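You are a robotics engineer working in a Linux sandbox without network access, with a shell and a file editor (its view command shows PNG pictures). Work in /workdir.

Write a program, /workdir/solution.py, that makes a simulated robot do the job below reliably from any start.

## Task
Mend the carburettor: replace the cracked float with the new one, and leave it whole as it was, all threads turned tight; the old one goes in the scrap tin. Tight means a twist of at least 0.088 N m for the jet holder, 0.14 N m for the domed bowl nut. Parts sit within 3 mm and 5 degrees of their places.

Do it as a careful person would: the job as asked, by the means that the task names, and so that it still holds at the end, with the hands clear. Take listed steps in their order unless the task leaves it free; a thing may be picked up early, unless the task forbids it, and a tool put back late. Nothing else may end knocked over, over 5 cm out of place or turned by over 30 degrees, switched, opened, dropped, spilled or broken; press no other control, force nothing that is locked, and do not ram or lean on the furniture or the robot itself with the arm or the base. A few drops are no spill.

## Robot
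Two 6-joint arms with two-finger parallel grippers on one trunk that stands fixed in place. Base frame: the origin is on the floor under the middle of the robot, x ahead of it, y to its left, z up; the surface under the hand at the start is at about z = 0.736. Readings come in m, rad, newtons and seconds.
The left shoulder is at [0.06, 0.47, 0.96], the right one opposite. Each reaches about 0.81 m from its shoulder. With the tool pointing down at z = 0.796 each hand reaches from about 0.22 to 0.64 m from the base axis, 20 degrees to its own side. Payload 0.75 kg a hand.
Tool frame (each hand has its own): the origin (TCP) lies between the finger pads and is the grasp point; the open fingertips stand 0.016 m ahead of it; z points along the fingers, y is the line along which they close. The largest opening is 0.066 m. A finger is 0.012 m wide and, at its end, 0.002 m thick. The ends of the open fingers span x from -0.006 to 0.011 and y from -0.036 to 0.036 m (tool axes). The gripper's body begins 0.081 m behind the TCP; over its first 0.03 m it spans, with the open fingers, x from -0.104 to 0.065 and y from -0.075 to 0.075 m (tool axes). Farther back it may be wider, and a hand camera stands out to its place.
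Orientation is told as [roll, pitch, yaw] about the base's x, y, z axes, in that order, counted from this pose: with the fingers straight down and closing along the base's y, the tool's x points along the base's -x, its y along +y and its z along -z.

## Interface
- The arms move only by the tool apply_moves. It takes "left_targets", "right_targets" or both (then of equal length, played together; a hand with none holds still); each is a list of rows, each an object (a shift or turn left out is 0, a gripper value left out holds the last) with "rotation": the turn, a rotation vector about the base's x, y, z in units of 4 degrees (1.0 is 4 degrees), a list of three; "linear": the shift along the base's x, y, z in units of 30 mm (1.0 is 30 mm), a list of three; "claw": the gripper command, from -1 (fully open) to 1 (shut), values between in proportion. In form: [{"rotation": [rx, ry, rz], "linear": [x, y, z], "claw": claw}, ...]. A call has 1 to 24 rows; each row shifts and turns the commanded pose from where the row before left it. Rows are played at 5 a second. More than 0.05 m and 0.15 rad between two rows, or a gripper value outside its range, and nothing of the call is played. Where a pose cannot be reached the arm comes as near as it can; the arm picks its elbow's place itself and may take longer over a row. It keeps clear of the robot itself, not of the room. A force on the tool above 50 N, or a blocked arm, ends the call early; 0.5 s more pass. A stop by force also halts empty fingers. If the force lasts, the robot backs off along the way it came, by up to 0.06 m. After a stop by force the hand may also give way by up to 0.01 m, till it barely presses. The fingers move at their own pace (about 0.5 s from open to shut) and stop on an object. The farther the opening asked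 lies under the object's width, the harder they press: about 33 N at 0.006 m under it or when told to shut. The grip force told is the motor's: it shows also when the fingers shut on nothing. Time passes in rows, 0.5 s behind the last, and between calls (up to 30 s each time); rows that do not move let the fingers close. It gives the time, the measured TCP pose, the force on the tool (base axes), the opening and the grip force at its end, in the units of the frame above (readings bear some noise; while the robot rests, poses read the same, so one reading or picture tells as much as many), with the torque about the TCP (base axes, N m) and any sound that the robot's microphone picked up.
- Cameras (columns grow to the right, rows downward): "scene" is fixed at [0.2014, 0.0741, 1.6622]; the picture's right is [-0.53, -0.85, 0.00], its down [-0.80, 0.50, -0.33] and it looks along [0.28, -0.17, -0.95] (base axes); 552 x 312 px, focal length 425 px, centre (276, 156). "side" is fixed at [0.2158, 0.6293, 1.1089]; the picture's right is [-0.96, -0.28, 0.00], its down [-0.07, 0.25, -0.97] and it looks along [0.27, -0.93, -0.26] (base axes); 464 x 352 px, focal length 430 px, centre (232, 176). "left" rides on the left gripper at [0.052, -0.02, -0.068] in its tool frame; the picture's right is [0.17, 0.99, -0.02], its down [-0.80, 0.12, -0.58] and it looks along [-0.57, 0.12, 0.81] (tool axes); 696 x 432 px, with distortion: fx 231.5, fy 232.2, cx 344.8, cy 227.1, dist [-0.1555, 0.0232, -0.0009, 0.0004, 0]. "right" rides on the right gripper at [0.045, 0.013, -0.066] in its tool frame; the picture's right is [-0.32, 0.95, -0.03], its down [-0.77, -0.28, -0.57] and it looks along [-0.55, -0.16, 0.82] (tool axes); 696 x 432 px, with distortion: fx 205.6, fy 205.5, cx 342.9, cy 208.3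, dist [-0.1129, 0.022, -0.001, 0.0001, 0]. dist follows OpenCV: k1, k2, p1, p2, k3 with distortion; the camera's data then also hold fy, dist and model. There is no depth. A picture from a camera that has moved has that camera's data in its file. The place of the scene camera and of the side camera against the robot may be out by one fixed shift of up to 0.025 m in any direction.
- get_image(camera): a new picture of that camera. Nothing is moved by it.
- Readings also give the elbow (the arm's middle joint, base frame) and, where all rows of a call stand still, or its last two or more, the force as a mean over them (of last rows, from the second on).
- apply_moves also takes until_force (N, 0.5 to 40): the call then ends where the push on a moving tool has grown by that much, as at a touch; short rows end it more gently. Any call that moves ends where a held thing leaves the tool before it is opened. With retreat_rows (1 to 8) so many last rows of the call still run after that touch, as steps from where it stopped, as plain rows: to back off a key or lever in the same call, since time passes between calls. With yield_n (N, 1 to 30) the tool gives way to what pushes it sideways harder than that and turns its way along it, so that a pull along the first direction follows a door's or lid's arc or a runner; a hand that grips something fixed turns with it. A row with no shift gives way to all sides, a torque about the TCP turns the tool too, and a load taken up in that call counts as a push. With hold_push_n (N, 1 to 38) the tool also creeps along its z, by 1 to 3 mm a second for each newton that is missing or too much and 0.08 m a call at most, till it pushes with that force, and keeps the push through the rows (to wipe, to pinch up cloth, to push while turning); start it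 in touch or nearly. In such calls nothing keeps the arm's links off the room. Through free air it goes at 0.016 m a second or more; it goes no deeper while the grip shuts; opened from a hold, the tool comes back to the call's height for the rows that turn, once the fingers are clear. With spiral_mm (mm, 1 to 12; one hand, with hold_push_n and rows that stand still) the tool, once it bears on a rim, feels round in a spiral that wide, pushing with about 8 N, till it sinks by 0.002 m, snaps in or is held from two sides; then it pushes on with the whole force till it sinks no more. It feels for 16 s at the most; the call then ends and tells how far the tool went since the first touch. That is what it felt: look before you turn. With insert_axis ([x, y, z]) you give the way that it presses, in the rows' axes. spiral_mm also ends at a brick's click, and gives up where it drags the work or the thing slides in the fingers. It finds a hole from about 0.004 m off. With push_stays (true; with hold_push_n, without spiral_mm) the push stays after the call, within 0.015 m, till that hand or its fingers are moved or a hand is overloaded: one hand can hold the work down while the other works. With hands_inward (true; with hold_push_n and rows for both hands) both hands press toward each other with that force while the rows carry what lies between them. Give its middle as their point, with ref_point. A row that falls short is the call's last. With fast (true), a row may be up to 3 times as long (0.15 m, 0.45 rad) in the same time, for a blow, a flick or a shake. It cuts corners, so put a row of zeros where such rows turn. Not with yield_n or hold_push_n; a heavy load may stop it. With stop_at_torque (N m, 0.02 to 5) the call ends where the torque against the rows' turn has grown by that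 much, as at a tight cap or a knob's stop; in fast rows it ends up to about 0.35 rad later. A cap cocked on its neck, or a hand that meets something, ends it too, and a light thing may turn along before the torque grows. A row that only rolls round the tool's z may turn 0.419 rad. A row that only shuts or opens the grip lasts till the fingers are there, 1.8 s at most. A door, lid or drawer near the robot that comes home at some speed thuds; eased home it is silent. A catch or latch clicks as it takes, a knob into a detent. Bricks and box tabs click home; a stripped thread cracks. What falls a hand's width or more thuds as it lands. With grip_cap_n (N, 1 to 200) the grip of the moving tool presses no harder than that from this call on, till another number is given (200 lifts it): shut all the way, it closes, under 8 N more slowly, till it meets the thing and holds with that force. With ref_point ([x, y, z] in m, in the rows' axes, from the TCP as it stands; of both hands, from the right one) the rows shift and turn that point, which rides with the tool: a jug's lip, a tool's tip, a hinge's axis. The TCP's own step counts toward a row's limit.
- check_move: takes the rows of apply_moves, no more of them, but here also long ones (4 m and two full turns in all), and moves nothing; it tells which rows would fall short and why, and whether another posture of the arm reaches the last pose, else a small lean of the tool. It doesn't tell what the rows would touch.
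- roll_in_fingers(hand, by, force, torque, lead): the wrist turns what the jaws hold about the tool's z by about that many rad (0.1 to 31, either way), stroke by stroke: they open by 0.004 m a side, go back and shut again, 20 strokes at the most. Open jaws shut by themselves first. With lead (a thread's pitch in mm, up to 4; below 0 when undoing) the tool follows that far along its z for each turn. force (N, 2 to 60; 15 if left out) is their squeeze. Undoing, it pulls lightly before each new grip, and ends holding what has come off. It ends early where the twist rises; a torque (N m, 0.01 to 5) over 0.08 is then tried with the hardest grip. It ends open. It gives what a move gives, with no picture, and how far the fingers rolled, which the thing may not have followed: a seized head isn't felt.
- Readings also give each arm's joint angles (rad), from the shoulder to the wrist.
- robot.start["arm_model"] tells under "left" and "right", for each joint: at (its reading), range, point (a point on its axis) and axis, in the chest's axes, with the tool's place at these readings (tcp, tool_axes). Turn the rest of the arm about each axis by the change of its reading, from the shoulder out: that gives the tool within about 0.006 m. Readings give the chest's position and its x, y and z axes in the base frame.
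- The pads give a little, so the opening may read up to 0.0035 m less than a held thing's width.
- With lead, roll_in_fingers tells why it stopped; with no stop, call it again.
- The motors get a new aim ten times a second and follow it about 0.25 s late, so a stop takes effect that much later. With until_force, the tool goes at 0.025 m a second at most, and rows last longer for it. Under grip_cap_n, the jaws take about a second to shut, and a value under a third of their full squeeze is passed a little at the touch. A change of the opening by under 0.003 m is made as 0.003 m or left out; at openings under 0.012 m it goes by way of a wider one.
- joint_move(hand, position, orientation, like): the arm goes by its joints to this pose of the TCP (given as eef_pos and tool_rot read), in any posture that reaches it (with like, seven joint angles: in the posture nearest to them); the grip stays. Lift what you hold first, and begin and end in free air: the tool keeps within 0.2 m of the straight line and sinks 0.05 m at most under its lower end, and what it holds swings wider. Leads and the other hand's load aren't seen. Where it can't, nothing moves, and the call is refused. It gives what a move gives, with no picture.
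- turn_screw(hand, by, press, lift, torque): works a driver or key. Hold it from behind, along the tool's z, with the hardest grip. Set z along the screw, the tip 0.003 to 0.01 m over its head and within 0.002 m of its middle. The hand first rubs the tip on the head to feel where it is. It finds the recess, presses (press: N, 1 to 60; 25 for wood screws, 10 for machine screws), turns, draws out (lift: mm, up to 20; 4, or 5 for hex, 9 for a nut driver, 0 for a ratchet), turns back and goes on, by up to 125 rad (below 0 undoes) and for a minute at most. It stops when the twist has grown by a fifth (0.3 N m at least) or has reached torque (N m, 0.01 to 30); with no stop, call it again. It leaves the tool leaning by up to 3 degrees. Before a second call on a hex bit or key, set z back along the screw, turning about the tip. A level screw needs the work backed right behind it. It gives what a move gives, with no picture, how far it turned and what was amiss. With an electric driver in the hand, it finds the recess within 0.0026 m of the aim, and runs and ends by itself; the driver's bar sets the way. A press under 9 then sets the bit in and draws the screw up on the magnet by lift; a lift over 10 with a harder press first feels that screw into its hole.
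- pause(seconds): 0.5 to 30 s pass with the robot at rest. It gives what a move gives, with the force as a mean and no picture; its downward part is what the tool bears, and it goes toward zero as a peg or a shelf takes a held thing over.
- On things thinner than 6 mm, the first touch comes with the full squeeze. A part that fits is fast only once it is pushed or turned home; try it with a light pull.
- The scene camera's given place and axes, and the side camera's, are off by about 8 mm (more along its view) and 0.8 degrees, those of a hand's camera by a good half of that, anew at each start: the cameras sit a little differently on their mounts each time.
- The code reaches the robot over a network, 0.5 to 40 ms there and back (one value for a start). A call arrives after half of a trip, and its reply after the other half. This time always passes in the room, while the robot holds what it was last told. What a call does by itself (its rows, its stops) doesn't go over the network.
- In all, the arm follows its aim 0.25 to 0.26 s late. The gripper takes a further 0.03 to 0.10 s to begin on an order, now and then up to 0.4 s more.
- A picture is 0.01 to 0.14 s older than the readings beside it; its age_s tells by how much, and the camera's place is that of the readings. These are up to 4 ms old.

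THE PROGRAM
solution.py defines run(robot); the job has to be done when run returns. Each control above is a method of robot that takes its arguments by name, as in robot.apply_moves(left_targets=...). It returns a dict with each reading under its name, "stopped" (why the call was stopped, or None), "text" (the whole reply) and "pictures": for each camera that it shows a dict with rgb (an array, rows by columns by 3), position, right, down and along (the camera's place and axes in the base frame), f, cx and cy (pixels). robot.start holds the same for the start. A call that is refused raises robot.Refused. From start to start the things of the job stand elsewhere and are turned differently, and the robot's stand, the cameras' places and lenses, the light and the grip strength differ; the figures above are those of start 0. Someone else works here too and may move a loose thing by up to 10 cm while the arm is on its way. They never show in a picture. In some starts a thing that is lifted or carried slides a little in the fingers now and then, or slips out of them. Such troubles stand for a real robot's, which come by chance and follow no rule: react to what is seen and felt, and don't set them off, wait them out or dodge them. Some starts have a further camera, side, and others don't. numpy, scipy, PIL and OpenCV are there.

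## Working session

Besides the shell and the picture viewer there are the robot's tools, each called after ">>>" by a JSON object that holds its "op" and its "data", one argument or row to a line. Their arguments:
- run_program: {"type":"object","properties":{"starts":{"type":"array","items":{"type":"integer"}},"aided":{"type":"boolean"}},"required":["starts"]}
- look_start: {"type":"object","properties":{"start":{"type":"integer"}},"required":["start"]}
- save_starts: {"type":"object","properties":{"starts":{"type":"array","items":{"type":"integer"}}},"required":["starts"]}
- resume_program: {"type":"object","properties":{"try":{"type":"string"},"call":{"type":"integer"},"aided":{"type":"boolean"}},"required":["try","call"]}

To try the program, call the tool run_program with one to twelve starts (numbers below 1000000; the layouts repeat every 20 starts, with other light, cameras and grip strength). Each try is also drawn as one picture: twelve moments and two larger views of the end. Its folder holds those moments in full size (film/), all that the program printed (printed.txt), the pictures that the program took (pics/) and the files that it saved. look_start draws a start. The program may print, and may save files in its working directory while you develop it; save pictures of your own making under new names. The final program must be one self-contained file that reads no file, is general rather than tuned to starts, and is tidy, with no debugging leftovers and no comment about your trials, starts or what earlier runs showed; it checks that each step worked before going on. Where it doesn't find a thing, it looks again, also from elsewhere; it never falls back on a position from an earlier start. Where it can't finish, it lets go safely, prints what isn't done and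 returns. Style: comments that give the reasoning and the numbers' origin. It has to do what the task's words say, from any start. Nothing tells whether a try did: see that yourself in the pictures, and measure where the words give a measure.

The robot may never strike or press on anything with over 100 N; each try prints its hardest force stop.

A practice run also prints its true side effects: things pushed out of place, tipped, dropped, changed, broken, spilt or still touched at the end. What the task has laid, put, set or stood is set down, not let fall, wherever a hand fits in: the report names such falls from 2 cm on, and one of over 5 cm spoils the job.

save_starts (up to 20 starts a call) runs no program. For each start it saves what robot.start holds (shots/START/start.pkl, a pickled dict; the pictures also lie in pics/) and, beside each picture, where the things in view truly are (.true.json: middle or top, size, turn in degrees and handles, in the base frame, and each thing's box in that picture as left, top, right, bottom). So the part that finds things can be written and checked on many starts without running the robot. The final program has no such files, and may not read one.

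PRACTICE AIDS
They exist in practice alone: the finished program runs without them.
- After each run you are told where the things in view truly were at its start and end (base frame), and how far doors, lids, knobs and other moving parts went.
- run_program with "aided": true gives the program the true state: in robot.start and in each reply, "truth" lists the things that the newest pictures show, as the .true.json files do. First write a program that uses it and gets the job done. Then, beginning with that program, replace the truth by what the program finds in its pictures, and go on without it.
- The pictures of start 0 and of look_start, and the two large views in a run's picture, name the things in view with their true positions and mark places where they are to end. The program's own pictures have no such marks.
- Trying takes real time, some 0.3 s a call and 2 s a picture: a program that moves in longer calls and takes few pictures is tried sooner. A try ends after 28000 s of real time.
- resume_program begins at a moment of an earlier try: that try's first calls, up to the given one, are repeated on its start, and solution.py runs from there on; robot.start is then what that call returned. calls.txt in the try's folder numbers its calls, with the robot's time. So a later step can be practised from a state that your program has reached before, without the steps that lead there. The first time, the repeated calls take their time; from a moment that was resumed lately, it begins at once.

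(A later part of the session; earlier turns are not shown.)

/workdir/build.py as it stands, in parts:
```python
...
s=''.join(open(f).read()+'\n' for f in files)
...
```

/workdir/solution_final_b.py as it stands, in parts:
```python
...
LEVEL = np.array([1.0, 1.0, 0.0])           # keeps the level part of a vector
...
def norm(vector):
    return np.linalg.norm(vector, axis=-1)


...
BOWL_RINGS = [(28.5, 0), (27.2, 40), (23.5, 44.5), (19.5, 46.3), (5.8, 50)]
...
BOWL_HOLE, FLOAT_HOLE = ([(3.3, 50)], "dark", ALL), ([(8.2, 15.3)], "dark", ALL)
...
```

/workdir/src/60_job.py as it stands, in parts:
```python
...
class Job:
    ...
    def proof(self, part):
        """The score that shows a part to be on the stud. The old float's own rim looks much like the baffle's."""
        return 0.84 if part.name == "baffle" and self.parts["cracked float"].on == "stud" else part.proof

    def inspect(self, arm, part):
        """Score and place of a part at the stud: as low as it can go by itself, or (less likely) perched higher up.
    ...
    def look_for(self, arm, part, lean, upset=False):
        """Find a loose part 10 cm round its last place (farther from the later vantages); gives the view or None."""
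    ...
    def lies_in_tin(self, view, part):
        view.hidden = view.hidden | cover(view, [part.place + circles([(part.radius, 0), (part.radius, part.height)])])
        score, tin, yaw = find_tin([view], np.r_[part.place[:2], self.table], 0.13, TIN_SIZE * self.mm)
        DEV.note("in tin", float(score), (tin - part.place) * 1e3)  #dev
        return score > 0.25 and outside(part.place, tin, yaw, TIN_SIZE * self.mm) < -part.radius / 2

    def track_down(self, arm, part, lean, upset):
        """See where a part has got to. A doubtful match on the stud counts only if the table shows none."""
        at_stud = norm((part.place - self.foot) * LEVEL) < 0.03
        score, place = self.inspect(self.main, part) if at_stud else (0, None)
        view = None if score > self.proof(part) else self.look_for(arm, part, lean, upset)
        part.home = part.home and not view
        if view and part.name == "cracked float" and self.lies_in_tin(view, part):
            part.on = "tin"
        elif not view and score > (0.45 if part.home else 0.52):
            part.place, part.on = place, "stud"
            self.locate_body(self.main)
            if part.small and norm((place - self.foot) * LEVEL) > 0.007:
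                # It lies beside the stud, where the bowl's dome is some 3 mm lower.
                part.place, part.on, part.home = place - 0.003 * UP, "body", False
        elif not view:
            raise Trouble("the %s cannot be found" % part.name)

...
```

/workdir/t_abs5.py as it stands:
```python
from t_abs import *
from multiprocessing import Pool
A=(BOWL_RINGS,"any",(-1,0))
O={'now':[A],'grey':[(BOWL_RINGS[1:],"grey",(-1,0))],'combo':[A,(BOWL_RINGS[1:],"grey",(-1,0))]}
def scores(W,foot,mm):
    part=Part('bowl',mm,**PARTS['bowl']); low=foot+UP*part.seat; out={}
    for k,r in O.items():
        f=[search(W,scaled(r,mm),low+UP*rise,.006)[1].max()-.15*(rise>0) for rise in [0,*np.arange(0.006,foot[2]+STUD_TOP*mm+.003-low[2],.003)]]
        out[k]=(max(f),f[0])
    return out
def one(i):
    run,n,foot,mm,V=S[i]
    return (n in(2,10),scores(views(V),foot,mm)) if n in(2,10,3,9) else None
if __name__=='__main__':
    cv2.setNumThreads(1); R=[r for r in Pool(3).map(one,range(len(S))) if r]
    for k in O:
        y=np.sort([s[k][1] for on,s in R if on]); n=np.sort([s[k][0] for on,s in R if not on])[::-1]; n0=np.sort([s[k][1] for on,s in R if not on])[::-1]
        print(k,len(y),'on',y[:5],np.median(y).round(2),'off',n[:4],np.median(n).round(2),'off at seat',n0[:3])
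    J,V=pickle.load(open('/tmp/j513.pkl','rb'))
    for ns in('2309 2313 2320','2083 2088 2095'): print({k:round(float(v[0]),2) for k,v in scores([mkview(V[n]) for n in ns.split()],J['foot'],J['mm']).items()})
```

```bash
cd /workdir && sed -n 386,900p src/60_job.py
```

```text
            if moved < 0.012:
                return

    # ------------------------------------------------------------ moving about

    def withdraw(self):
        """Lift the working hand clear and put both arms to their own sides."""
        if self.working:
            self.working.glide(self.overhead(self.working, self.working.p, self.working.R), self.working.R)
        for arm in [self.working] if self.working else self.arms:
            self.stand_by(arm)
        self.working = None

    def travel(self, arm, place, R, opening=None):
        """Go to a pose by way of a level that is above everything, and come to rest there."""
        if self.working not in (None, arm):
            self.withdraw()
        self.working = arm
        low = min(place[2], arm.p[2]) < self.table + STUD_TOP * self.mm
        if norm((place - arm.p) * LEVEL) > 0.012 or (low and norm(turn_between(arm.R, R)) > 0.1):
            for waypoint, axes in ((arm.p, arm.R), (place, R)):
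                waypoint = self.overhead(arm, waypoint, axes)
                arm.glide(waypoint, axes)
                arm.settle(waypoint, axes, 0.006)
            arm.refresh()
        arm.glide(place, R, pace=0.012)
        arm.settle(place, R, 0.002, 0.004)
        arm.steady(opening=opening)

    def overhead(self, arm, place, R):
        """The point over a place at which the hand and its load pass 3 cm above the carburettor."""
        return arm.within_reach(np.r_[place[:2], self.table + NUT_TOP * self.mm + 0.03], R, 0.4)

    def clearance(self, arm, part, place, R, opening):
        """Least gap between what stands about and the open hand, wrist and forearm, round a part at a place."""
        hand = [corner for corners in finger_solids(opening) for corner in corners]
        hand += itertools.product(np.linspace(-0.104, 0.065, 9), np.linspace(-0.075, 0.075, 8), (-0.081, -0.12, -0.16))
        hand = place + UP * part.hold + (np.array(hand) - UP * TIP) @ R.T
        wrist = place - 0.22 * R[:, 2] + circles([(0.04, -0.03)], 8)
        hand = np.vstack([hand] + [wrist + share * (arm.kin.shoulder - wrist) for share in (0, 0.15, 0.3)])
        paper = self.paper(hand)
        gaps = [np.maximum(norm((hand - at) * LEVEL) - radius, hand[:, 2] - at[2] - height)
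                for at, radius, height in self.things(part) if norm((place - at) * LEVEL) > 0.03]
        gaps += [np.where(paper > 0, (hand[:, 2] - self.table - paper) / 2, 1.0),
                 SIDE_LIMIT + 0.13 - np.abs(hand[:, 1]), hand[:, 0] - TRUNK_FRONT]
        return np.min(gaps)

    def strain(self, arm, part, place, R):
        """What speaks against these tool axes, at a place and high over it: a straight elbow or wrist, a near miss."""
        low, high = postures = [arm.kin.posture(np.r_[place[:2], z] - R[:, 2] * TIP, R)
                                for z in (place[2], self.table + STUD_TOP * self.mm + 0.012 + part.hold)]
        if not all(q is not None and arm.kin.allows(q) and q[2] > 0.25 and q[4] > 0.28 for q in postures):
            return np.inf
        gap = self.clearance(arm, part, place, R, part.opening)
        return 2 * max(0.75 - high[2], 0) + 2 * max(0.45 - low[4], 0) + 30 * max(0.015 - gap, 0) + 300 * max(-gap, 0)

    def stance(self, arm, part, place, lean):
        """The cost and the tool axes of the best way for this arm to hold a part at a place with this lean.
        Scrap may go into the tin a little tilted: at 0.24 rad the float's edge dips by 5 mm."""
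        tilts = (0, 0.12, -0.12, 0.24, -0.24) if norm((place - self.tin) * LEVEL) < 0.001 else (0,)
        ways = [(lean + tilt + 1.5 * abs(tilt) + 0.1 * abs(spin), arm.attitude(place, spin, lean + tilt))
                for tilt in tilts for spin in (0, 0.3, -0.3, 0.6, -0.6, 1, -1, 1.5, -1.5, 2, -2, 2.6, -2.6)
                if lean + tilt == 0 or (lean + tilt > 0 and abs(spin) <= 0.6)]
        return min(((cost + self.strain(arm, part, place, R), R) for cost, R in ways), key=lambda way: way[0])

    def slant(self, arm, part, place, headings, inner, outer):
        """The cost and the tool axes that lean a direction in the tool (inner) nearest to one in the room (outer)."""
        ways = [turn(UP * heading) @ turn([0, lean, 0]) @ FINGERS_DOWN
                for lean in np.linspace(-MOST_LEAN, MOST_LEAN, 7) for heading in headings]
        return min(((np.arccos(0.9999 * outer @ R @ inner) + 0.3 * self.strain(arm, part, place, R), R) for R in ways),
                   key=lambda way: way[0])

    def route(self, part, places):
        """The arm and lean that best serve all these places. Small parts are left to the main arm, held upright."""
        leans = np.radians(np.arange(0, 41, 5)) if not part.small else [0.0]
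        arms = self.arms if "float" in part.name else [self.main]
        ways = [(sum(self.stance(arm, part, place, lean)[0] for place in places), arm, lean)
                for arm in arms for lean in leans]
        cost, arm, lean = min(ways, key=lambda way: way[0] + 0.1 * (way[1] is not self.main))
        DEV.note("route", arm.side, lean, cost)  #dev
        if cost == np.inf:
            raise Trouble("the %s is out of reach" % part.name)
        return arm, lean

    def free_spots(self, arm, part):
        """Spots with room for a part. First come those at easy reach (0.42 m from the shoulder), near the
        carburettor but clear of trunk and leaflet; the fixed table is liked better than the loose board."""
        need = max(part.radius, part.opening / 2) + 0.022
        free = (self.room > need) & (np.abs(self.spots[..., 1]) < SIDE_LIMIT)
        for at, radius, height in self.things(part):
            free &= norm((self.spots - at) * LEVEL) > need + radius + min(max(height, part.height), 0.04)
        spots = self.spots[free]
        cost = (np.abs(norm((spots - arm.kin.shoulder) * LEVEL) - 0.42) + 0.3 * norm(spots - self.foot)
                + 3 * np.maximum(0.19 - norm(spots - self.foot), 0) + 0.06 * (spots[:, 2] > self.table + 0.004)
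                + np.maximum(0.06 - self.room[free], 0)
                + 2 * np.maximum(spots[:, 0] - self.foot[0] - 0.1, 0) + 2 * np.maximum(0.3 - spots[:, 0], 0))
        if not len(spots):
            raise Trouble("there is no free place for the %s" % part.name)
        return spots[np.argsort(cost)][:300]

    def parking_spot(self, arm, part, lean):
        for spot in self.free_spots(arm, part):
            if self.stance(arm, part, spot, lean)[0] < lean + 0.3:
                return spot
        raise Trouble("no free place for the %s is within reach" % part.name)

    # ------------------------------------------------------------ taking and setting down

    def grip_point(self, part, R, height):
        """Where the fingertips go to hold a part at that height. Nuts stay nearer the axis that they turn on,
        and the thin washer nearer the fingertips' lowest point."""
        back = PAD_MIDDLE * (0.7 if part.turns or not part.hold else 1)
        # A leaning fingertip's lowest corner hangs lower, by its 8 mm half width times the lean.
        return part.place - back * unit(R[:, 0] * LEVEL) + UP * (height + 0.008 * norm(R[:2, 2]))

    def touch_down(self, arm, part, R):
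        """Lower the open fingers till they rest beside the part, which tells how high it lies."""
        goal = self.grip_point(part, R, part.rest)
        arm.creep(goal - 0.014 * UP, R, step=0.0015)
        arm.bear(1 if part.hold else 3)
        DEV.st(arm, goal, "touched")  #dev
        if abs(arm.p[2] - goal[2]) > (0.012 if part.on == "table" else 0.006):
            raise Mishap("the fingers did not get round the %s" % part.name)
        if part.on == "table":
            part.place = part.place + UP * (arm.p[2] - goal[2])

    def rest_round(self, arm, part, R):
        """Bring the fingertips to rest on both sides of a part that is too thin to take from a hover."""
        arm.release(part.width + 0.009)
        for _ in range(5):
            self.touch_down(arm, part, R)
            if part.on == "table":
                self.sight_again(arm, part)
            goal = self.grip_point(part, R, 0)
            miss = (goal - arm.p) @ R
            DEV.note("miss", miss * 1e3)  #dev
            if -0.002 < miss[0] < 0.003 and abs(miss[1]) < 0.002:
                return True
            arm.creep(goal + 0.003 * UP, R, limit=8)
            arm.settle(np.r_[goal[:2], arm.p[2]], R)
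        return False

    def hover_round(self, arm, part, R):
        """Bring the fingertips to both sides of a part, at its holding height."""
        arm.release(part.opening)
        if part.on == "table":
            self.touch_down(arm, part, R)
            free = arm.creep(self.grip_point(part, R, part.hold), R, limit=8)
            self.sight_again(arm, part)             # the touch may have dragged the part or the board along
        else:
            free = arm.creep(self.grip_point(part, R, part.hold), R)
        goal = self.grip_point(part, R, part.hold)
        if free:
            arm.settle(np.r_[goal[:2], max(goal[2], arm.p[2] - 0.001)], R)
            arm.steady()
        else:
            arm.bear(0)
        DEV.st(arm, goal, "pre-grip")  #dev
        return arm.p[2] < goal[2] + 0.003 and norm((arm.p - goal) * LEVEL) < 0.0025

    def grasp(self, arm, part, R):
        """Close on a part from just above it."""
        if not (self.hover_round if part.hold else self.rest_round)(arm, part, R):
            raise Mishap("the fingers did not get round the %s" % part.name)
        arm.grip(part.squeeze)
        DEV.st(arm, part.place, "gripped")  #dev
        if not -0.004 < arm.width - part.width < 0.003:     # the pads give up to 3.5 mm
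            raise Mishap("the fingers missed the %s" % part.name)
        arm.carry(part)
        DEV.snap(arm)  #dev

    def rise(self, arm, part):
        """Open, and go straight up till the fingers are clear of the part and the stud."""
        top = max(arm.p[2], part.place[2] + part.height)
        if norm((arm.p - self.foot) * LEVEL) < 0.03:
            top = max(top, self.table + STUD_TOP * self.mm)
        line, R = arm.tcp + arm.R[:, 2] * TIP, arm.R
        arm.release(max(part.opening, arm.width + 0.008))
        DEV.st(arm, line, "released")  #dev
        arm.creep(arm.within_reach(np.r_[line[:2], top + 0.008], R, 0.25), R, step=0.004, limit=8)

    def let_go(self, arm, part, on):
        """Take the pressure off first, or the opening fingers would drag the part."""
        arm.bear(1)
        part.place, part.on = arm.p.copy(), on
        self.rise(arm, part)

    def set_down(self, arm, part, lean, on):
        """Lower the held part into the tin or onto a free spot till that takes its weight."""
        DEV.mark("set " + part.name)  #dev
        if on == "tin":
            self.locate_tin(arm, part, lean)
        place = self.tin + UP * TIN_FLOOR * self.mm if on == "tin" else self.parking_spot(arm, part, lean)
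        R = self.stance(arm, part, place, lean)[1]
        self.travel(arm, place + UP * (0.035 if on == "tin" else 0.022), R)
        DEV.snap(arm)  #dev
        if arm.creep(place - 0.014 * UP, R):
            raise Trouble("nothing took the %s's weight" % part.name)
        DEV.st(arm, place, "down")  #dev
        self.let_go(arm, part, on)
        DEV.snap(arm)  #dev

    def pick_up(self, arm, part, lean):
        """Take a part that stands upright on the bench, after seeing that it is still there."""
        DEV.mark("pick " + part.name)  #dev
        was = part.place
        if not self.look_for(arm, part, lean) or norm(part.place - was) > 0.02 or part.axis[2] < 1:
            raise Mishap("the %s has been moved" % part.name)
        R = self.stance(arm, part, part.place, lean)[1]
        self.travel(arm, part.place + UP * (part.height + 0.015), R, FULL_OPENING)
        self.sight_again(arm, part)
        self.grasp(arm, part, R)
        arm.creep(arm.p + 0.008 * UP, R, step=0.004, limit=8)

    def stand_up(self, arm, part):
        """Take a part that has fallen over, or into a tight spot, with the hand leaning;
        then set it down at a free spot, leaning whichever way brings it nearest to upright."""
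        DEV.mark("stand " + part.name)  #dev
        any_way = np.radians(np.arange(0, 360, 30))
        along = (part.place - self.foot) * LEVEL if part.on == "body" else part.axis      # the fingers close across it
        headings = any_way if along[2] else any_way[::6] + np.arctan2(*along[1::-1])
        R = self.slant(arm, part, part.place, headings, -UP, part.axis)[1]
        if self.strain(arm, part, part.place, R) > 10:
            raise Trouble("the fallen %s cannot be reached" % part.name)
        middle, across = part.place + part.middle(part.axis), part.width if part.axis[2] > 0 else 2 * part.radius
        goal = middle + R @ [-0.003, 0, 0.004]              # the part's middle well on the pads
        self.travel(arm, goal + UP * (part.radius + 0.015), R, across + 0.016)
        if not arm.creep(goal, R):
            arm.bear(0)
        arm.grip(min(part.squeeze, 10))
        DEV.st(arm, goal, "gripped", R[2, 0])  #dev
        if not 0.75 < arm.width / across < 1.25:
            raise Mishap("the fingers missed the %s" % part.name)
        part.place, axis = middle, part.axis @ arm.R
        arm.carry(part)
        DEV.snap(arm)  #dev
        _, R, spot = min(((*self.slant(arm, part, spot, any_way, axis, UP), spot)
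                          for spot in self.free_spots(arm, part)[::20]), key=lambda way: round(way[0], 1))
        self.travel(arm, spot + UP * (part.radius + 0.025), R)
        if arm.creep(spot - 0.01 * UP, R):
            raise Trouble("nothing took the %s's weight" % part.name)
        DEV.st(arm, spot, "down", arm.R @ axis)  #dev
        # Let go while still on its edge, it would fall back; dragged along, it swings on over between the fingers.
        for _ in range(3 if R[2] @ axis < 0.7 else 0):
            arm.bear(4)
            arm.nudge(-0.007 * unit(R @ axis * LEVEL), R)
        arm.bear(0)
        DEV.snap(arm)  #dev
        part.place = np.r_[arm.p[:2], spot[2]]
        part.presumed_axis = R @ axis + 0.3 * UP            # if it topples, then the way that it was dragged
        arm.release(FULL_OPENING)
        arm.creep(arm.p + UP * 2 * part.radius, R, step=0.004, limit=8)

    # ------------------------------------------------------------ on and off the stud

    def draw_off(self, arm, R):
        """Lift the held part clear of the stud. False if it resists, since a harder pull could shift the body."""
        above = self.foot + UP * (STUD_TOP * self.mm + 0.01)
        return arm.creep(above, R, step=0.003, limit=4.5)

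    def take_off(self, arm, part, lean):
        """Get a part off the stud, starting with the hand above it."""
        DEV.mark("take " + part.name)  #dev
        R, part.home = arm.attitude(self.foot, 0.0, lean), False
        part.place = np.r_[self.foot[:2], part.place[2]]
        if part.turns and part.place[2] < self.seat(part)[2] + (part.turns - 0.5) * PITCH:
            return self.unscrew(arm, part)
        self.grasp(arm, part, R)
        for angle in (0.6, -1.2, 1.2, -1.2, 0.6):
            if self.draw_off(arm, R):
                return
            if part.turns:          # it only seemed to lie loose on its thread
                arm.bear(0)
                return self.unscrew(arm, part, part.turns + 0.2)
            arm.bear(-2)            # a part that binds on the stud comes loose when twisted under a light pull
            if not lean:
                arm.roll(angle)
                R = arm.upright()
        self.thread_on(arm, part, R)
        self.let_go(arm, part, "stud")
        raise Mishap("the %s sticks on the stud" % part.name)

    def thread_on(self, arm, part, R):
        """Lower the held part over the stud till it rests on its seat, or a nut on its thread.

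        Sliding it about would drag the loose body or tip the part in the fingers. So where it lands too high
        it is lifted again, and tried at the likeliest spot that the landings so far have not ruled out."""
        goal = self.seat(part) + UP * part.turns * PITCH
        spots = level_grid(goal[:2] - 0.004, goal[:2] + 0.004, 0.0004, goal[2]).reshape(-1, 3)
        chance = np.exp(-norm((spots - goal) @ R * [1, 1.5, 1]) / 0.0012)     # the fingers centre it along their y
        for _ in range(10):
            spot, above_tip = spots[chance.argmax()], self.table + STUD_TOP * self.mm + 0.004
            if arm.p[2] > above_tip + 0.002:
                arm.creep(np.r_[spot[:2], above_tip], R)
            arm.settle(np.r_[spot[:2], arm.p[2]], R, 0.0004)
            arm.creep(spot - 0.005 * UP, R, step=0.0015 if part.hold else 0.001)
            DEV.st(arm, goal, "contact", (spot - goal) * 1e3)  #dev
            DEV.snap(arm)  #dev
            if arm.p[2] < goal[2] + part.leeway:
                return True
            if part.name == "washer" and arm.p[2] < above_tip - 0.006:
                break                       # only a washer that has tipped in the fingers stops below the stud's tip
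            slack = 0.0016 if arm.p[2] > goal[2] + 0.0105 else 0.001        # the fits get closer toward the seat
            chance *= 1 - 0.97 * np.exp(-(norm((spots - arm.p) * LEVEL) / slack) ** 4)
            arm.bear(0)
            arm.creep(arm.p + 0.003 * UP, R, limit=8)
        return False

    def put_on(self, arm, part, lean):
        """Fit the held part on the stud."""
        DEV.mark("put " + part.name)  #dev
        R = arm.attitude(self.foot, 2.6 if part.turns else 0.0, lean)       # wound back for a long first stroke
        self.travel(arm, arm.within_reach(self.foot + UP * (STUD_TOP * self.mm + 0.016), R, 0.2), R)
        if part.held:
            self.look_in_hand(arm, part)
        DEV.snap(arm)  #dev
        if not self.thread_on(arm, part, R):
            raise Mishap("the %s did not go over the stud" % part.name)
        if part.turns:
            self.screw_down(arm, part)
        else:
            self.let_go(arm, part, "stud")
        part.home = True

    # ------------------------------------------------------------ threads

    def grip_nut(self, arm, part, squeeze, back=0.0):
        """Centre the open fingers on a nut, or that far back from its middle, and shut them."""
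        goal = part.place + UP * part.hold - back * arm.upright()[:, 0]
        # A joint that had stuck may come free with a jump at any moment; each further try is judged more mildly.
        for aside in np.linspace(0.0017, 0.005, 6):
            arm.settle(goal, arm.upright(), 0.0008)
            arm.steady()
            if arm.p[2] < goal[2] + 0.0025 and norm((arm.p - goal) * LEVEL) < aside:
                arm.grip(squeeze)
                DEV.st(arm, goal, "regrip")  #dev
                if abs(arm.width - part.width) < 0.004:
                    return
                arm.release(part.opening + 0.004)
        raise Mishap("the fingers missed the %s" % part.name)

    def regrip(self, arm, part, end, squeeze, back):
        """Open, roll by whole sixths toward one end (+1, -1) of the wrist's range, look and grip again."""
        arm.release(part.opening + 0.004)
        views, angle = [], end * SIXTH * np.floor((ROLL_END - end * arm.aim[5]) / SIXTH)
        for step in (angle - end * np.pi, end * np.pi):
            arm.roll(step, fast=True, rest=2)
            views.append(arm.look())
        # A stroke off centre drags the loose body along. From opposite sides, an error in height cancels.
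        rims = self.landmark() + raised(part.fitted, part.place[2] - self.table)
        score, seen = pinpoint(views, rims, self.foot, 0.01)
        DEV.note("nut at", (seen - self.foot) * 1e3, score)  #dev
        if score > 0.4:
            self.foot, part.place = np.r_[seen[:2], self.table], np.r_[seen[:2], part.place[2]]
        arm.refresh()
        self.grip_nut(arm, part, squeeze, back)

    def face_flats(self, arm, part):
        """Feel the hexagon's width at three angles and turn the fingers to where it is least."""
        widths = []
        for _ in range(3):
            self.grip_nut(arm, part, 10)
            widths.append(arm.width)
            arm.release(part.opening)
            arm.roll(SIXTH / 3)
        widest = np.angle(np.dot(widths, np.exp(2j * np.pi * np.arange(3) / 3))) / 6
        DEV.note("flats", np.array(widths) * 1e3, widest)  #dev
        arm.roll(widest - SIXTH / 2)

    def unscrew(self, arm, part, turns=0.0):
        """Undo a nut that is already so many turns out, and lift it off once it has had a turn more than it needs."""
        arm.release(part.opening)
        arm.creep(part.place + UP * part.hold, arm.upright())
        arm.steady()
        self.face_flats(arm, part)
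        start, free = part.place[2], self.seat(part)[2] + part.turns * PITCH
        while turns < part.turns + 4:
            self.regrip(arm, part, 1, part.squeeze if turns else HARD_GRIP, PAD_MIDDLE / 2 * (turns > part.turns))
            gripped_at = arm.p[2]
            arm.bear(1 if turns else 8)         # keeps the loose body from turning along while the thread breaks free
            before = arm.q[5]
            arm.roll(-ROLL_END - arm.aim[5])
            turns, turned_at = turns + (before - arm.q[5]) / (2 * np.pi), arm.p[2]
            DEV.st(arm, self.seat(part), "undone", turns, (arm.p[2] - gripped_at) * 1e3)  #dev
            arm.bear(1)
            part.place[2] = min(start + turns * PITCH, free)
            # A stroke is under one turn. A hand that has drifted higher than that holds a free nut, and must not open.
            if turns > part.turns + 0.9 or max(turned_at, arm.p[2]) > gripped_at + 1.8 * PITCH:
                part.place[2] += max(arm.p[2] - gripped_at - PITCH, 0)
                arm.carry(part)
                DEV.snap(arm)  #dev
                if self.draw_off(arm, arm.upright()):
                    return
                DEV.note("NOT FREE")  #dev
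                arm.bear(0)
                arm.carry(None)
        raise Mishap("the %s does not come off" % part.name)

    def screw_down(self, arm, part):
        """Run the nut down its thread, in short steps near the end, till the twist rises; then tighten it."""
        turns, twists, start = 0.0, [], self.seat(part)[2] + part.turns * PITCH
        while turns < part.turns + 3:
            arm.bear(5 if arm.load else 3)
            snug = False
            while arm.aim[5] < ROLL_END - 0.2 and not snug:
                step = min(0.4 if turns < part.turns - 1.7 else 0.14, ROLL_END - 0.1 - arm.aim[5])
                arm.roll(step)
                turns += step / (2 * np.pi)
                twists.append(arm.moment[2])
                idle = np.median(twists)                    # what the wrist's own friction reads
                snug = len(twists) > 4 and twists[-1] > idle + 0.06 and arm.twist() > idle + 0.05
            DEV.st(arm, self.seat(part), "snug" if snug else "done up", turns, np.array(twists[-4:]) - idle)  #dev
            arm.bear(1)
            if arm.load and arm.p[2] > start + 0.001:       # it stands high: try a light pull before letting go
                DEV.note("PULL TEST")  #dev
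                if self.draw_off(arm, arm.upright()):
                    raise Mishap("the %s did not take its thread" % part.name)
                arm.bear(1)
            part.place, part.on = self.seat(part) + UP * max(part.turns - turns, 0) * PITCH, "stud"
            arm.carry(None)
            if snug and self.tighten(arm, part, idle):
                if turns < part.turns / 2:
                    raise Mishap("the %s jams on its thread" % part.name)
                return self.rise(arm, part)
            self.regrip(arm, part, -1, part.squeeze, PAD_MIDDLE / 2 * (turns > part.turns - 1.7))
        part.presumed_axis = -UP            # upside down, the jet holder drops past its thread
        raise Mishap("the %s does not get tight" % part.name)

    def tighten(self, arm, part, idle):
        """Turn on till three readings in a row average 0.11 N m past the figure asked (one is good to 0.02).
        It is done briskly and pressing down, because the loose body creeps round for as long as the twist lasts."""
        self.regrip(arm, part, -1, HARD_GRIP, PAD_MIDDLE)
        arm.bear(12)
        twists, reached = [0.0, 0.0], 0.0
        while reached < part.torque + 0.11 and len(twists) < (22 if reached > 0.04 else 10):
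            arm.roll(0.04, rest=0)                          # the twist grows by 0.008 N m for each degree
            twists.append(arm.moment[2] - idle)
            reached = max(reached, np.mean(twists[-3:]))
        DEV.note("twists", np.array(twists[2:]))  #dev
        DEV.st(arm, self.seat(part), "tight")  #dev
        arm.bear(1)
        DEV.snap(arm)  #dev
        return reached > part.torque + 0.05

    # ------------------------------------------------------------ the steps

    def back_off(self, part):
        """Get the hand out of a mishap: put down what it still holds, else just open and rise."""
        arm = self.working
        lean = np.arcsin(norm(arm.R[:2, 2]))
        for _ in range(3):
            with contextlib.suppress(Mishap):
                if not arm.load:
                    return self.rise(arm, part)
                if norm((arm.p - self.foot) * LEVEL) < 0.03:
                    arm.bear(0)
                    if not self.draw_off(arm, arm.R):
                        return self.let_go(arm, part, "stud")
                return self.set_down(arm, part, lean if lean > 0.05 else 0.0, "table")
        raise Trouble("the %s hand cannot get clear of the %s" % (arm.side, part.name))

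    def move(self, name, to):
        """Bring a part to the table, the tin or the stud, and see that it is there; go on from wherever it is."""
        part, reason = self.parts[name], "the %s does not stay in its place" % name
        for _ in range(12):
            self.locate_body(self.main)
            goals = {"table": [], "tin": [self.tin], "stud": [self.seat(part)]}[to]
            arm, lean = self.route(part, [part.place] + goals)
            if arm is not self.main or lean:
                self.locate_body(arm, lean)
            if part.name == "jet holder" and part.on == "table" and part.axis @ part.presumed_axis < 0:
                part.axis = -part.axis      # its two faces look alike, so the pictures cannot tell
            cramped = self.stance(arm, part, part.place, lean)[0] > lean + 1.5
            upset = part.on == "body" or (part.on == "table" and (part.axis[2] < 1 or cramped))
            try:
                if upset:
                    self.stand_up(arm, part)
                elif part.on == "table" and to == "stud":
                    self.pick_up(arm, part, lean)
                    self.put_on(arm, part, lean)
                else:                       # a part that sits badly goes by way of the table, for a straight grip
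                    (self.take_off if part.on == "stud" else self.pick_up)(arm, part, lean)
                    self.set_down(arm, part, lean, "tin" if to == "tin" else "table")
            except Mishap as mishap:
                reason, upset = str(mishap), True
                DEV.note("MISHAP", reason, arm.p * 1e3)  #dev
                DEV.snap(arm)  #dev
                self.back_off(part)
            self.track_down(arm, part, lean, upset)
            if part.on == to and {"table": part.axis[2] == 1, "tin": True, "stud": part.home}[to]:
                return
        raise Trouble(reason)

    def finish(self):
        """Lower whatever is still held till something takes its weight, let go, and take the hands away."""
        arm = self.working
        if arm and arm.load:
            arm.creep(np.r_[arm.p[:2], self.table - 0.01], arm.R)
            self.let_go(arm, arm.load, None)
        if arm:
            arm.release(FULL_OPENING)
        self.withdraw()


OUTER_PARTS = ["domed nut", "washer", "bowl", "jet holder", "baffle"]
STEPS = ([(name, "table") for name in OUTER_PARTS] + [("cracked float", "tin"), ("new float", "stud")]
         + [(name, "stud") for name in reversed(OUTER_PARTS)])


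def run(robot):
    """Do the steps in their order; where one fails for good, let go safely and tell what is left."""
    job, to_do = Job(robot), list(STEPS)
    failures = Trouble, robot.Refused, ValueError, cv2.error        # the last two: a picture with nothing in it
    try:
        job.survey()
```

```bash
cd /workdir && cat src/50_parts.py && sed -i "s/^O=.*/O={'now':[A],'grey':[(BOWL_RINGS[1:],\"grey\",(-1,0))],'combo':[A,(BOWL_RINGS[1:],\"grey\",(-1,0))]}/" t_abs5.py && time python3 t_abs5.py
```

```text
# ---------------------------------------------------------------- the carburettor's parts

# Sizes in mm at full scale, measured in the hand cameras; heights count from the carburettor's foot.
# The whole set may be some percent larger or smaller: the washer's height tells the factor.
WASHER_MIDDLE, STUD_TOP, NUT_TOP = 136.5, 146, 153.3
TIN_SIZE, TIN_FLOOR, BOARD_SIZE = np.array([105, 95, 25]), 4, np.array([218, 168, 8])

# A rim is (stacked rings as (radius, height), the quality that falls off outward, the arc that is used).
ALL, NEAR, FAR = (-1, 1), (-0.2, 1), (-1, 0.15)
GASKET = [([(29.7, 85)], "dark", NEAR), ([(25.5, 89.5)], "light", NEAR)]
WASHER_EDGE = [([(10.3, -1.5), (10.3, 1.5)], "red", (-0.6, 1))]
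STUD_RINGS = [(3, 137), (3, 144), (2.2, 145)]
FLOAT_RINGS = [(22, 0), (22.6, 1.5), (22.6, 15.5), (22, 17)]
BAFFLE_RINGS = [(18.8, 0), (18.8, 2.5)]
BOWL_RINGS = [(28.5, 0), (27.2, 40), (23.5, 44.5), (19.5, 46.3), (5.8, 50)]
WASHER_RINGS = [(10.3, 0), (10.3, 3)]
NUT_RINGS, JET_RINGS = [(7.4, 0), (7.4, 9.3), (5, 12.8), (1.8, 14.8)], [(8.8, 0), (8.8, 9.3)]
BOWL_HOLE, FLOAT_HOLE = ([(3.3, 50)], "dark", ALL), ([(8.2, 15.3)], "dark", ALL)

# seat: height of the underside when fitted. width: across the gripped faces. squeeze: N (the floats are thin).
# hold: the gripping fingertips' height above the underside. rest: the same where they touch down beside the part
#   (on the baffle's plate; wide open, the lower of the two tips touches a millimetre early).
# turns: of its thread till it is free, give or take one. torque: N m, the task's least figure.
# leeway: how much too high it may read when it has gone home; caught on the way, it stands higher than that.
# rims: what its place is measured by. marks: what tells it from wood, shadows and the other parts, if not the rims.
# held: what shows between the fingers. fitted: what shows it on the stud, if not its first rim.
# proof: the score that this has to reach, midway between the scores with the part there and without it
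#   (or, for the washer, with it hanging askew).
# falls: how it may lie other than upright. bore: radius of a hole that shows whichever way up it lies.
PARTS = {
    "domed nut": dict(seat=138, height=15, radius=8, width=14, hold=3, squeeze=20, turns=6.2, torque=0.14,
                      rims=[(NUT_RINGS, "brass", ALL)], marks=[(NUT_RINGS, "brass", ALL), (NUT_RINGS, "any", ALL)],
                      fitted=[(NUT_RINGS, "brass", FAR)]),     # its near side mirrors the washer's colour
    "washer": dict(seat=135, height=3, radius=10.4, width=20.8, hold=0, squeeze=20, leeway=2, proof=0.8, falls="",
                   rims=[(WASHER_RINGS, "red", ALL)], held=[(WASHER_RINGS, "red", NEAR)]),
    "bowl": dict(seat=85, height=50, radius=28.5, width=56, hold=16, rest=1, squeeze=20, falls="side over",
                 rims=[(BOWL_RINGS, "any", ALL), BOWL_HOLE], marks=[(BOWL_RINGS[1:], "grey", ALL), BOWL_HOLE],
                 held=[BOWL_HOLE], fitted=[(BOWL_RINGS, "any", (-1, 0))], leeway=3.5),
    "jet holder": dict(seat=117.5, height=9.3, radius=9.6, width=16.8, hold=3.5, squeeze=20, turns=4, torque=0.088,
                       rims=[(JET_RINGS, "brass", ALL)], fitted=[(JET_RINGS, "brass", (-0.5, 1))],
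                       marks=[(JET_RINGS, "brass", ALL), (JET_RINGS, "any", ALL), ([(5, 9.3)], "any", ALL)]),
    "baffle": dict(seat=107.5, height=10, radius=18.8, width=15.5, hold=4.5, rest=2.5, squeeze=20, falls="over",
                   rims=[(BAFFLE_RINGS, "any", ALL), (BAFFLE_RINGS, "grey", ALL)], bore=5.2,
                   marks=[(BAFFLE_RINGS, "grey", ALL), ([(5.2, 10)], "any", ALL)],
                   held=[(BAFFLE_RINGS, "dark", (0.7, 1))], proof=0.55),
    "cracked float": dict(seat=88.5, height=17, radius=22.6, width=45.2, hold=8, rest=1, squeeze=8,
                          rims=[(FLOAT_RINGS, "any", ALL), FLOAT_HOLE], proof=0.82),
    "new float": dict(seat=88.5, height=17, radius=22.6, width=45.2, hold=8, rest=1, squeeze=8,
                      rims=[(FLOAT_RINGS[2:], "light", ALL), FLOAT_HOLE], held=[FLOAT_HOLE]),
}


def scaled(rims, mm):
    return [(np.array(rings) * mm, quality, facing) for rings, quality, facing in rims]


def raised(rims, height):
    return [(rings + [0, height], quality, facing) for rings, quality, facing in rims]


class Part:
    """A part in metres; place is the middle of its underside, on what holds it, home whether it is refitted.

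    axis is where its top is seen to point, presumed_axis where it should point after all that was done to it.
    """

    def __init__(self, name, mm, seat, height, radius, width, hold, squeeze, rims,
                 marks=(), held=(), fitted=(), falls="side", bore=0, rest=0, turns=0, torque=0, leeway=3, proof=0.6):
        self.name, self.squeeze, self.turns, self.torque, self.proof = name, squeeze, turns, torque, proof
        self.seat, self.height, self.radius, self.width = seat * mm, height * mm, radius * mm, width * mm
        self.hold, self.rest, self.leeway, self.small = hold * mm, rest * mm, leeway * mm, hold < 5
        self.rims, self.marks, self.held = scaled(rims, mm), scaled(marks or rims, mm), scaled(held, mm)
        self.fitted = scaled(fitted or rims[:1], mm)
        self.shape = np.array(FLOAT_RINGS) * mm if "float" in name else self.rims[0][0]
        self.falls, self.bore = falls, bore * mm
        self.opening = min(self.width + 0.014, FULL_OPENING)
        self.place, self.on, self.home = None, "stud", False
        self.axis = self.presumed_axis = UP

    def ways_to_lie(self, count):
        """Where its own top may point after a fall: up, down, or count level directions."""
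        return [UP] + [-UP] * ("over" in self.falls) + list(circles([(1, 0)], count)) * ("side" in self.falls)

    def middle(self, axis):
        return UP * (self.height if axis[2] else self.width) / 2

    def solids(self, axis):
        """Corners of its outline and of its bore's upper edge, about the point that it lies on."""
        corners = circles(self.shape, 24) - UP * self.height / 2
        corners = self.middle(axis) + corners @ turn(np.cross(UP, axis) * np.pi / 2).T * (axis[2] or 1)
        return [corners] + [circles([(self.bore, self.height)])] * bool(self.bore)
now 70 on [0.64 0.69 0.72 0.72 0.73] 0.9 off [0.53 0.51 0.48 0.47] 0.3 off at seat [0.53 0.51 0.48]
grey 70 on [0.55 0.68 0.7  0.71 0.71] 0.87 off [0.45 0.45 0.42 0.42] 0.24 off at seat [0.45 0.45 0.42]
combo 70 on [0.6  0.7  0.7  0.73 0.73] 0.87 off [0.49 0.44 0.44 0.44] 0.25 off at seat [0.49 0.44 0.44]
{'now': 0.56, 'grey': 0.67, 'combo': 0.61}
{'now': 0.24, 'grey': 0.28, 'combo': 0.24}
real	2m3.683s
user	2m41.477s
sys	1m18.921s
```

```bash
cd /workdir && python3 - <<'E'
p='src/50_parts.py'; s=open(p).read()
old='''                 held=[BOWL_HOLE], fitted=[(BOWL_RINGS, "any", (-1, 0))], leeway=3.5),
'''
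new='''                 fitted=[(BOWL_RINGS, "any", (-1, 0)), (BOWL_RINGS[1:], "grey", (-1, 0))],
                 held=[BOWL_HOLE], leeway=3.5, proof=0.55),
'''
assert s.count(old)==1; open(p,'w').write(s.replace(old,new))
p='src/60_job.py'; s=open(p).read()
old='''        """See where a part has got to. A doubtful match on the stud counts only if the table shows none."""
        at_stud = norm((part.place - self.foot) * LEVEL) < 0.03
        score, place = self.inspect(self.main, part) if at_stud else (0, None)
        view = None if score > self.proof(part) else self.look_for(arm, part, lean, upset)
        part.home = part.home and not view
        if view and part.name == "cracked float" and self.lies_in_tin(view, part):
            part.on = "tin"
        elif not view and score > (0.45 if part.home else 0.52):
'''
new='''        """See where a part has got to.
        A doubtful match on the stud counts only if the part was felt to go home, or if the table shows none."""
        at_stud = norm((part.place - self.foot) * LEVEL) < 0.03
        score, place = self.inspect(self.main, part) if at_stud else (0, None)
        sure = score > (0.45 if part.home else self.proof(part))
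        view = None if sure else self.look_for(arm, part, lean, upset)
        part.home = part.home and not view
        if view and part.name == "cracked float" and self.lies_in_tin(view, part):
            part.on = "tin"
        elif sure or (not view and score > 0.52):
'''
assert s.count(old)==1; open(p,'w').write(s.replace(old,new))
E
python3 build.py final && diff solution.py solution_final_b.py; python3 -c "import solution" && python3 -m pyflakes solution.py 2>/dev/null; grep -n "DEV\|#dev" solution.py | head; awk 'length>120' solution.py | wc -l; cp solution.py solution_final_c.py
```

```text
1806 lines
891,892c891
<                  fitted=[(BOWL_RINGS, "any", (-1, 0)), (BOWL_RINGS[1:], "grey", (-1, 0))],
<                  held=[BOWL_HOLE], leeway=3.5, proof=0.55),
---
>                  held=[BOWL_HOLE], fitted=[(BOWL_RINGS, "any", (-1, 0))], leeway=3.5),
1288,1289c1287
<         """See where a part has got to.
<         A doubtful match on the stud counts only if the part was felt to go home, or if the table shows none."""
---
>         """See where a part has got to. A doubtful match on the stud counts only if the table shows none."""
1292,1293c1290
<         sure = score > (0.45 if part.home else self.proof(part))
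<         view = None if sure else self.look_for(arm, part, lean, upset)
---
>         view = None if score > self.proof(part) else self.look_for(arm, part, lean, upset)
1297c1294
<         elif sure or (not view and score > 0.52):
---
>         elif not view and score > (0.45 if part.home else 0.52):
0
```

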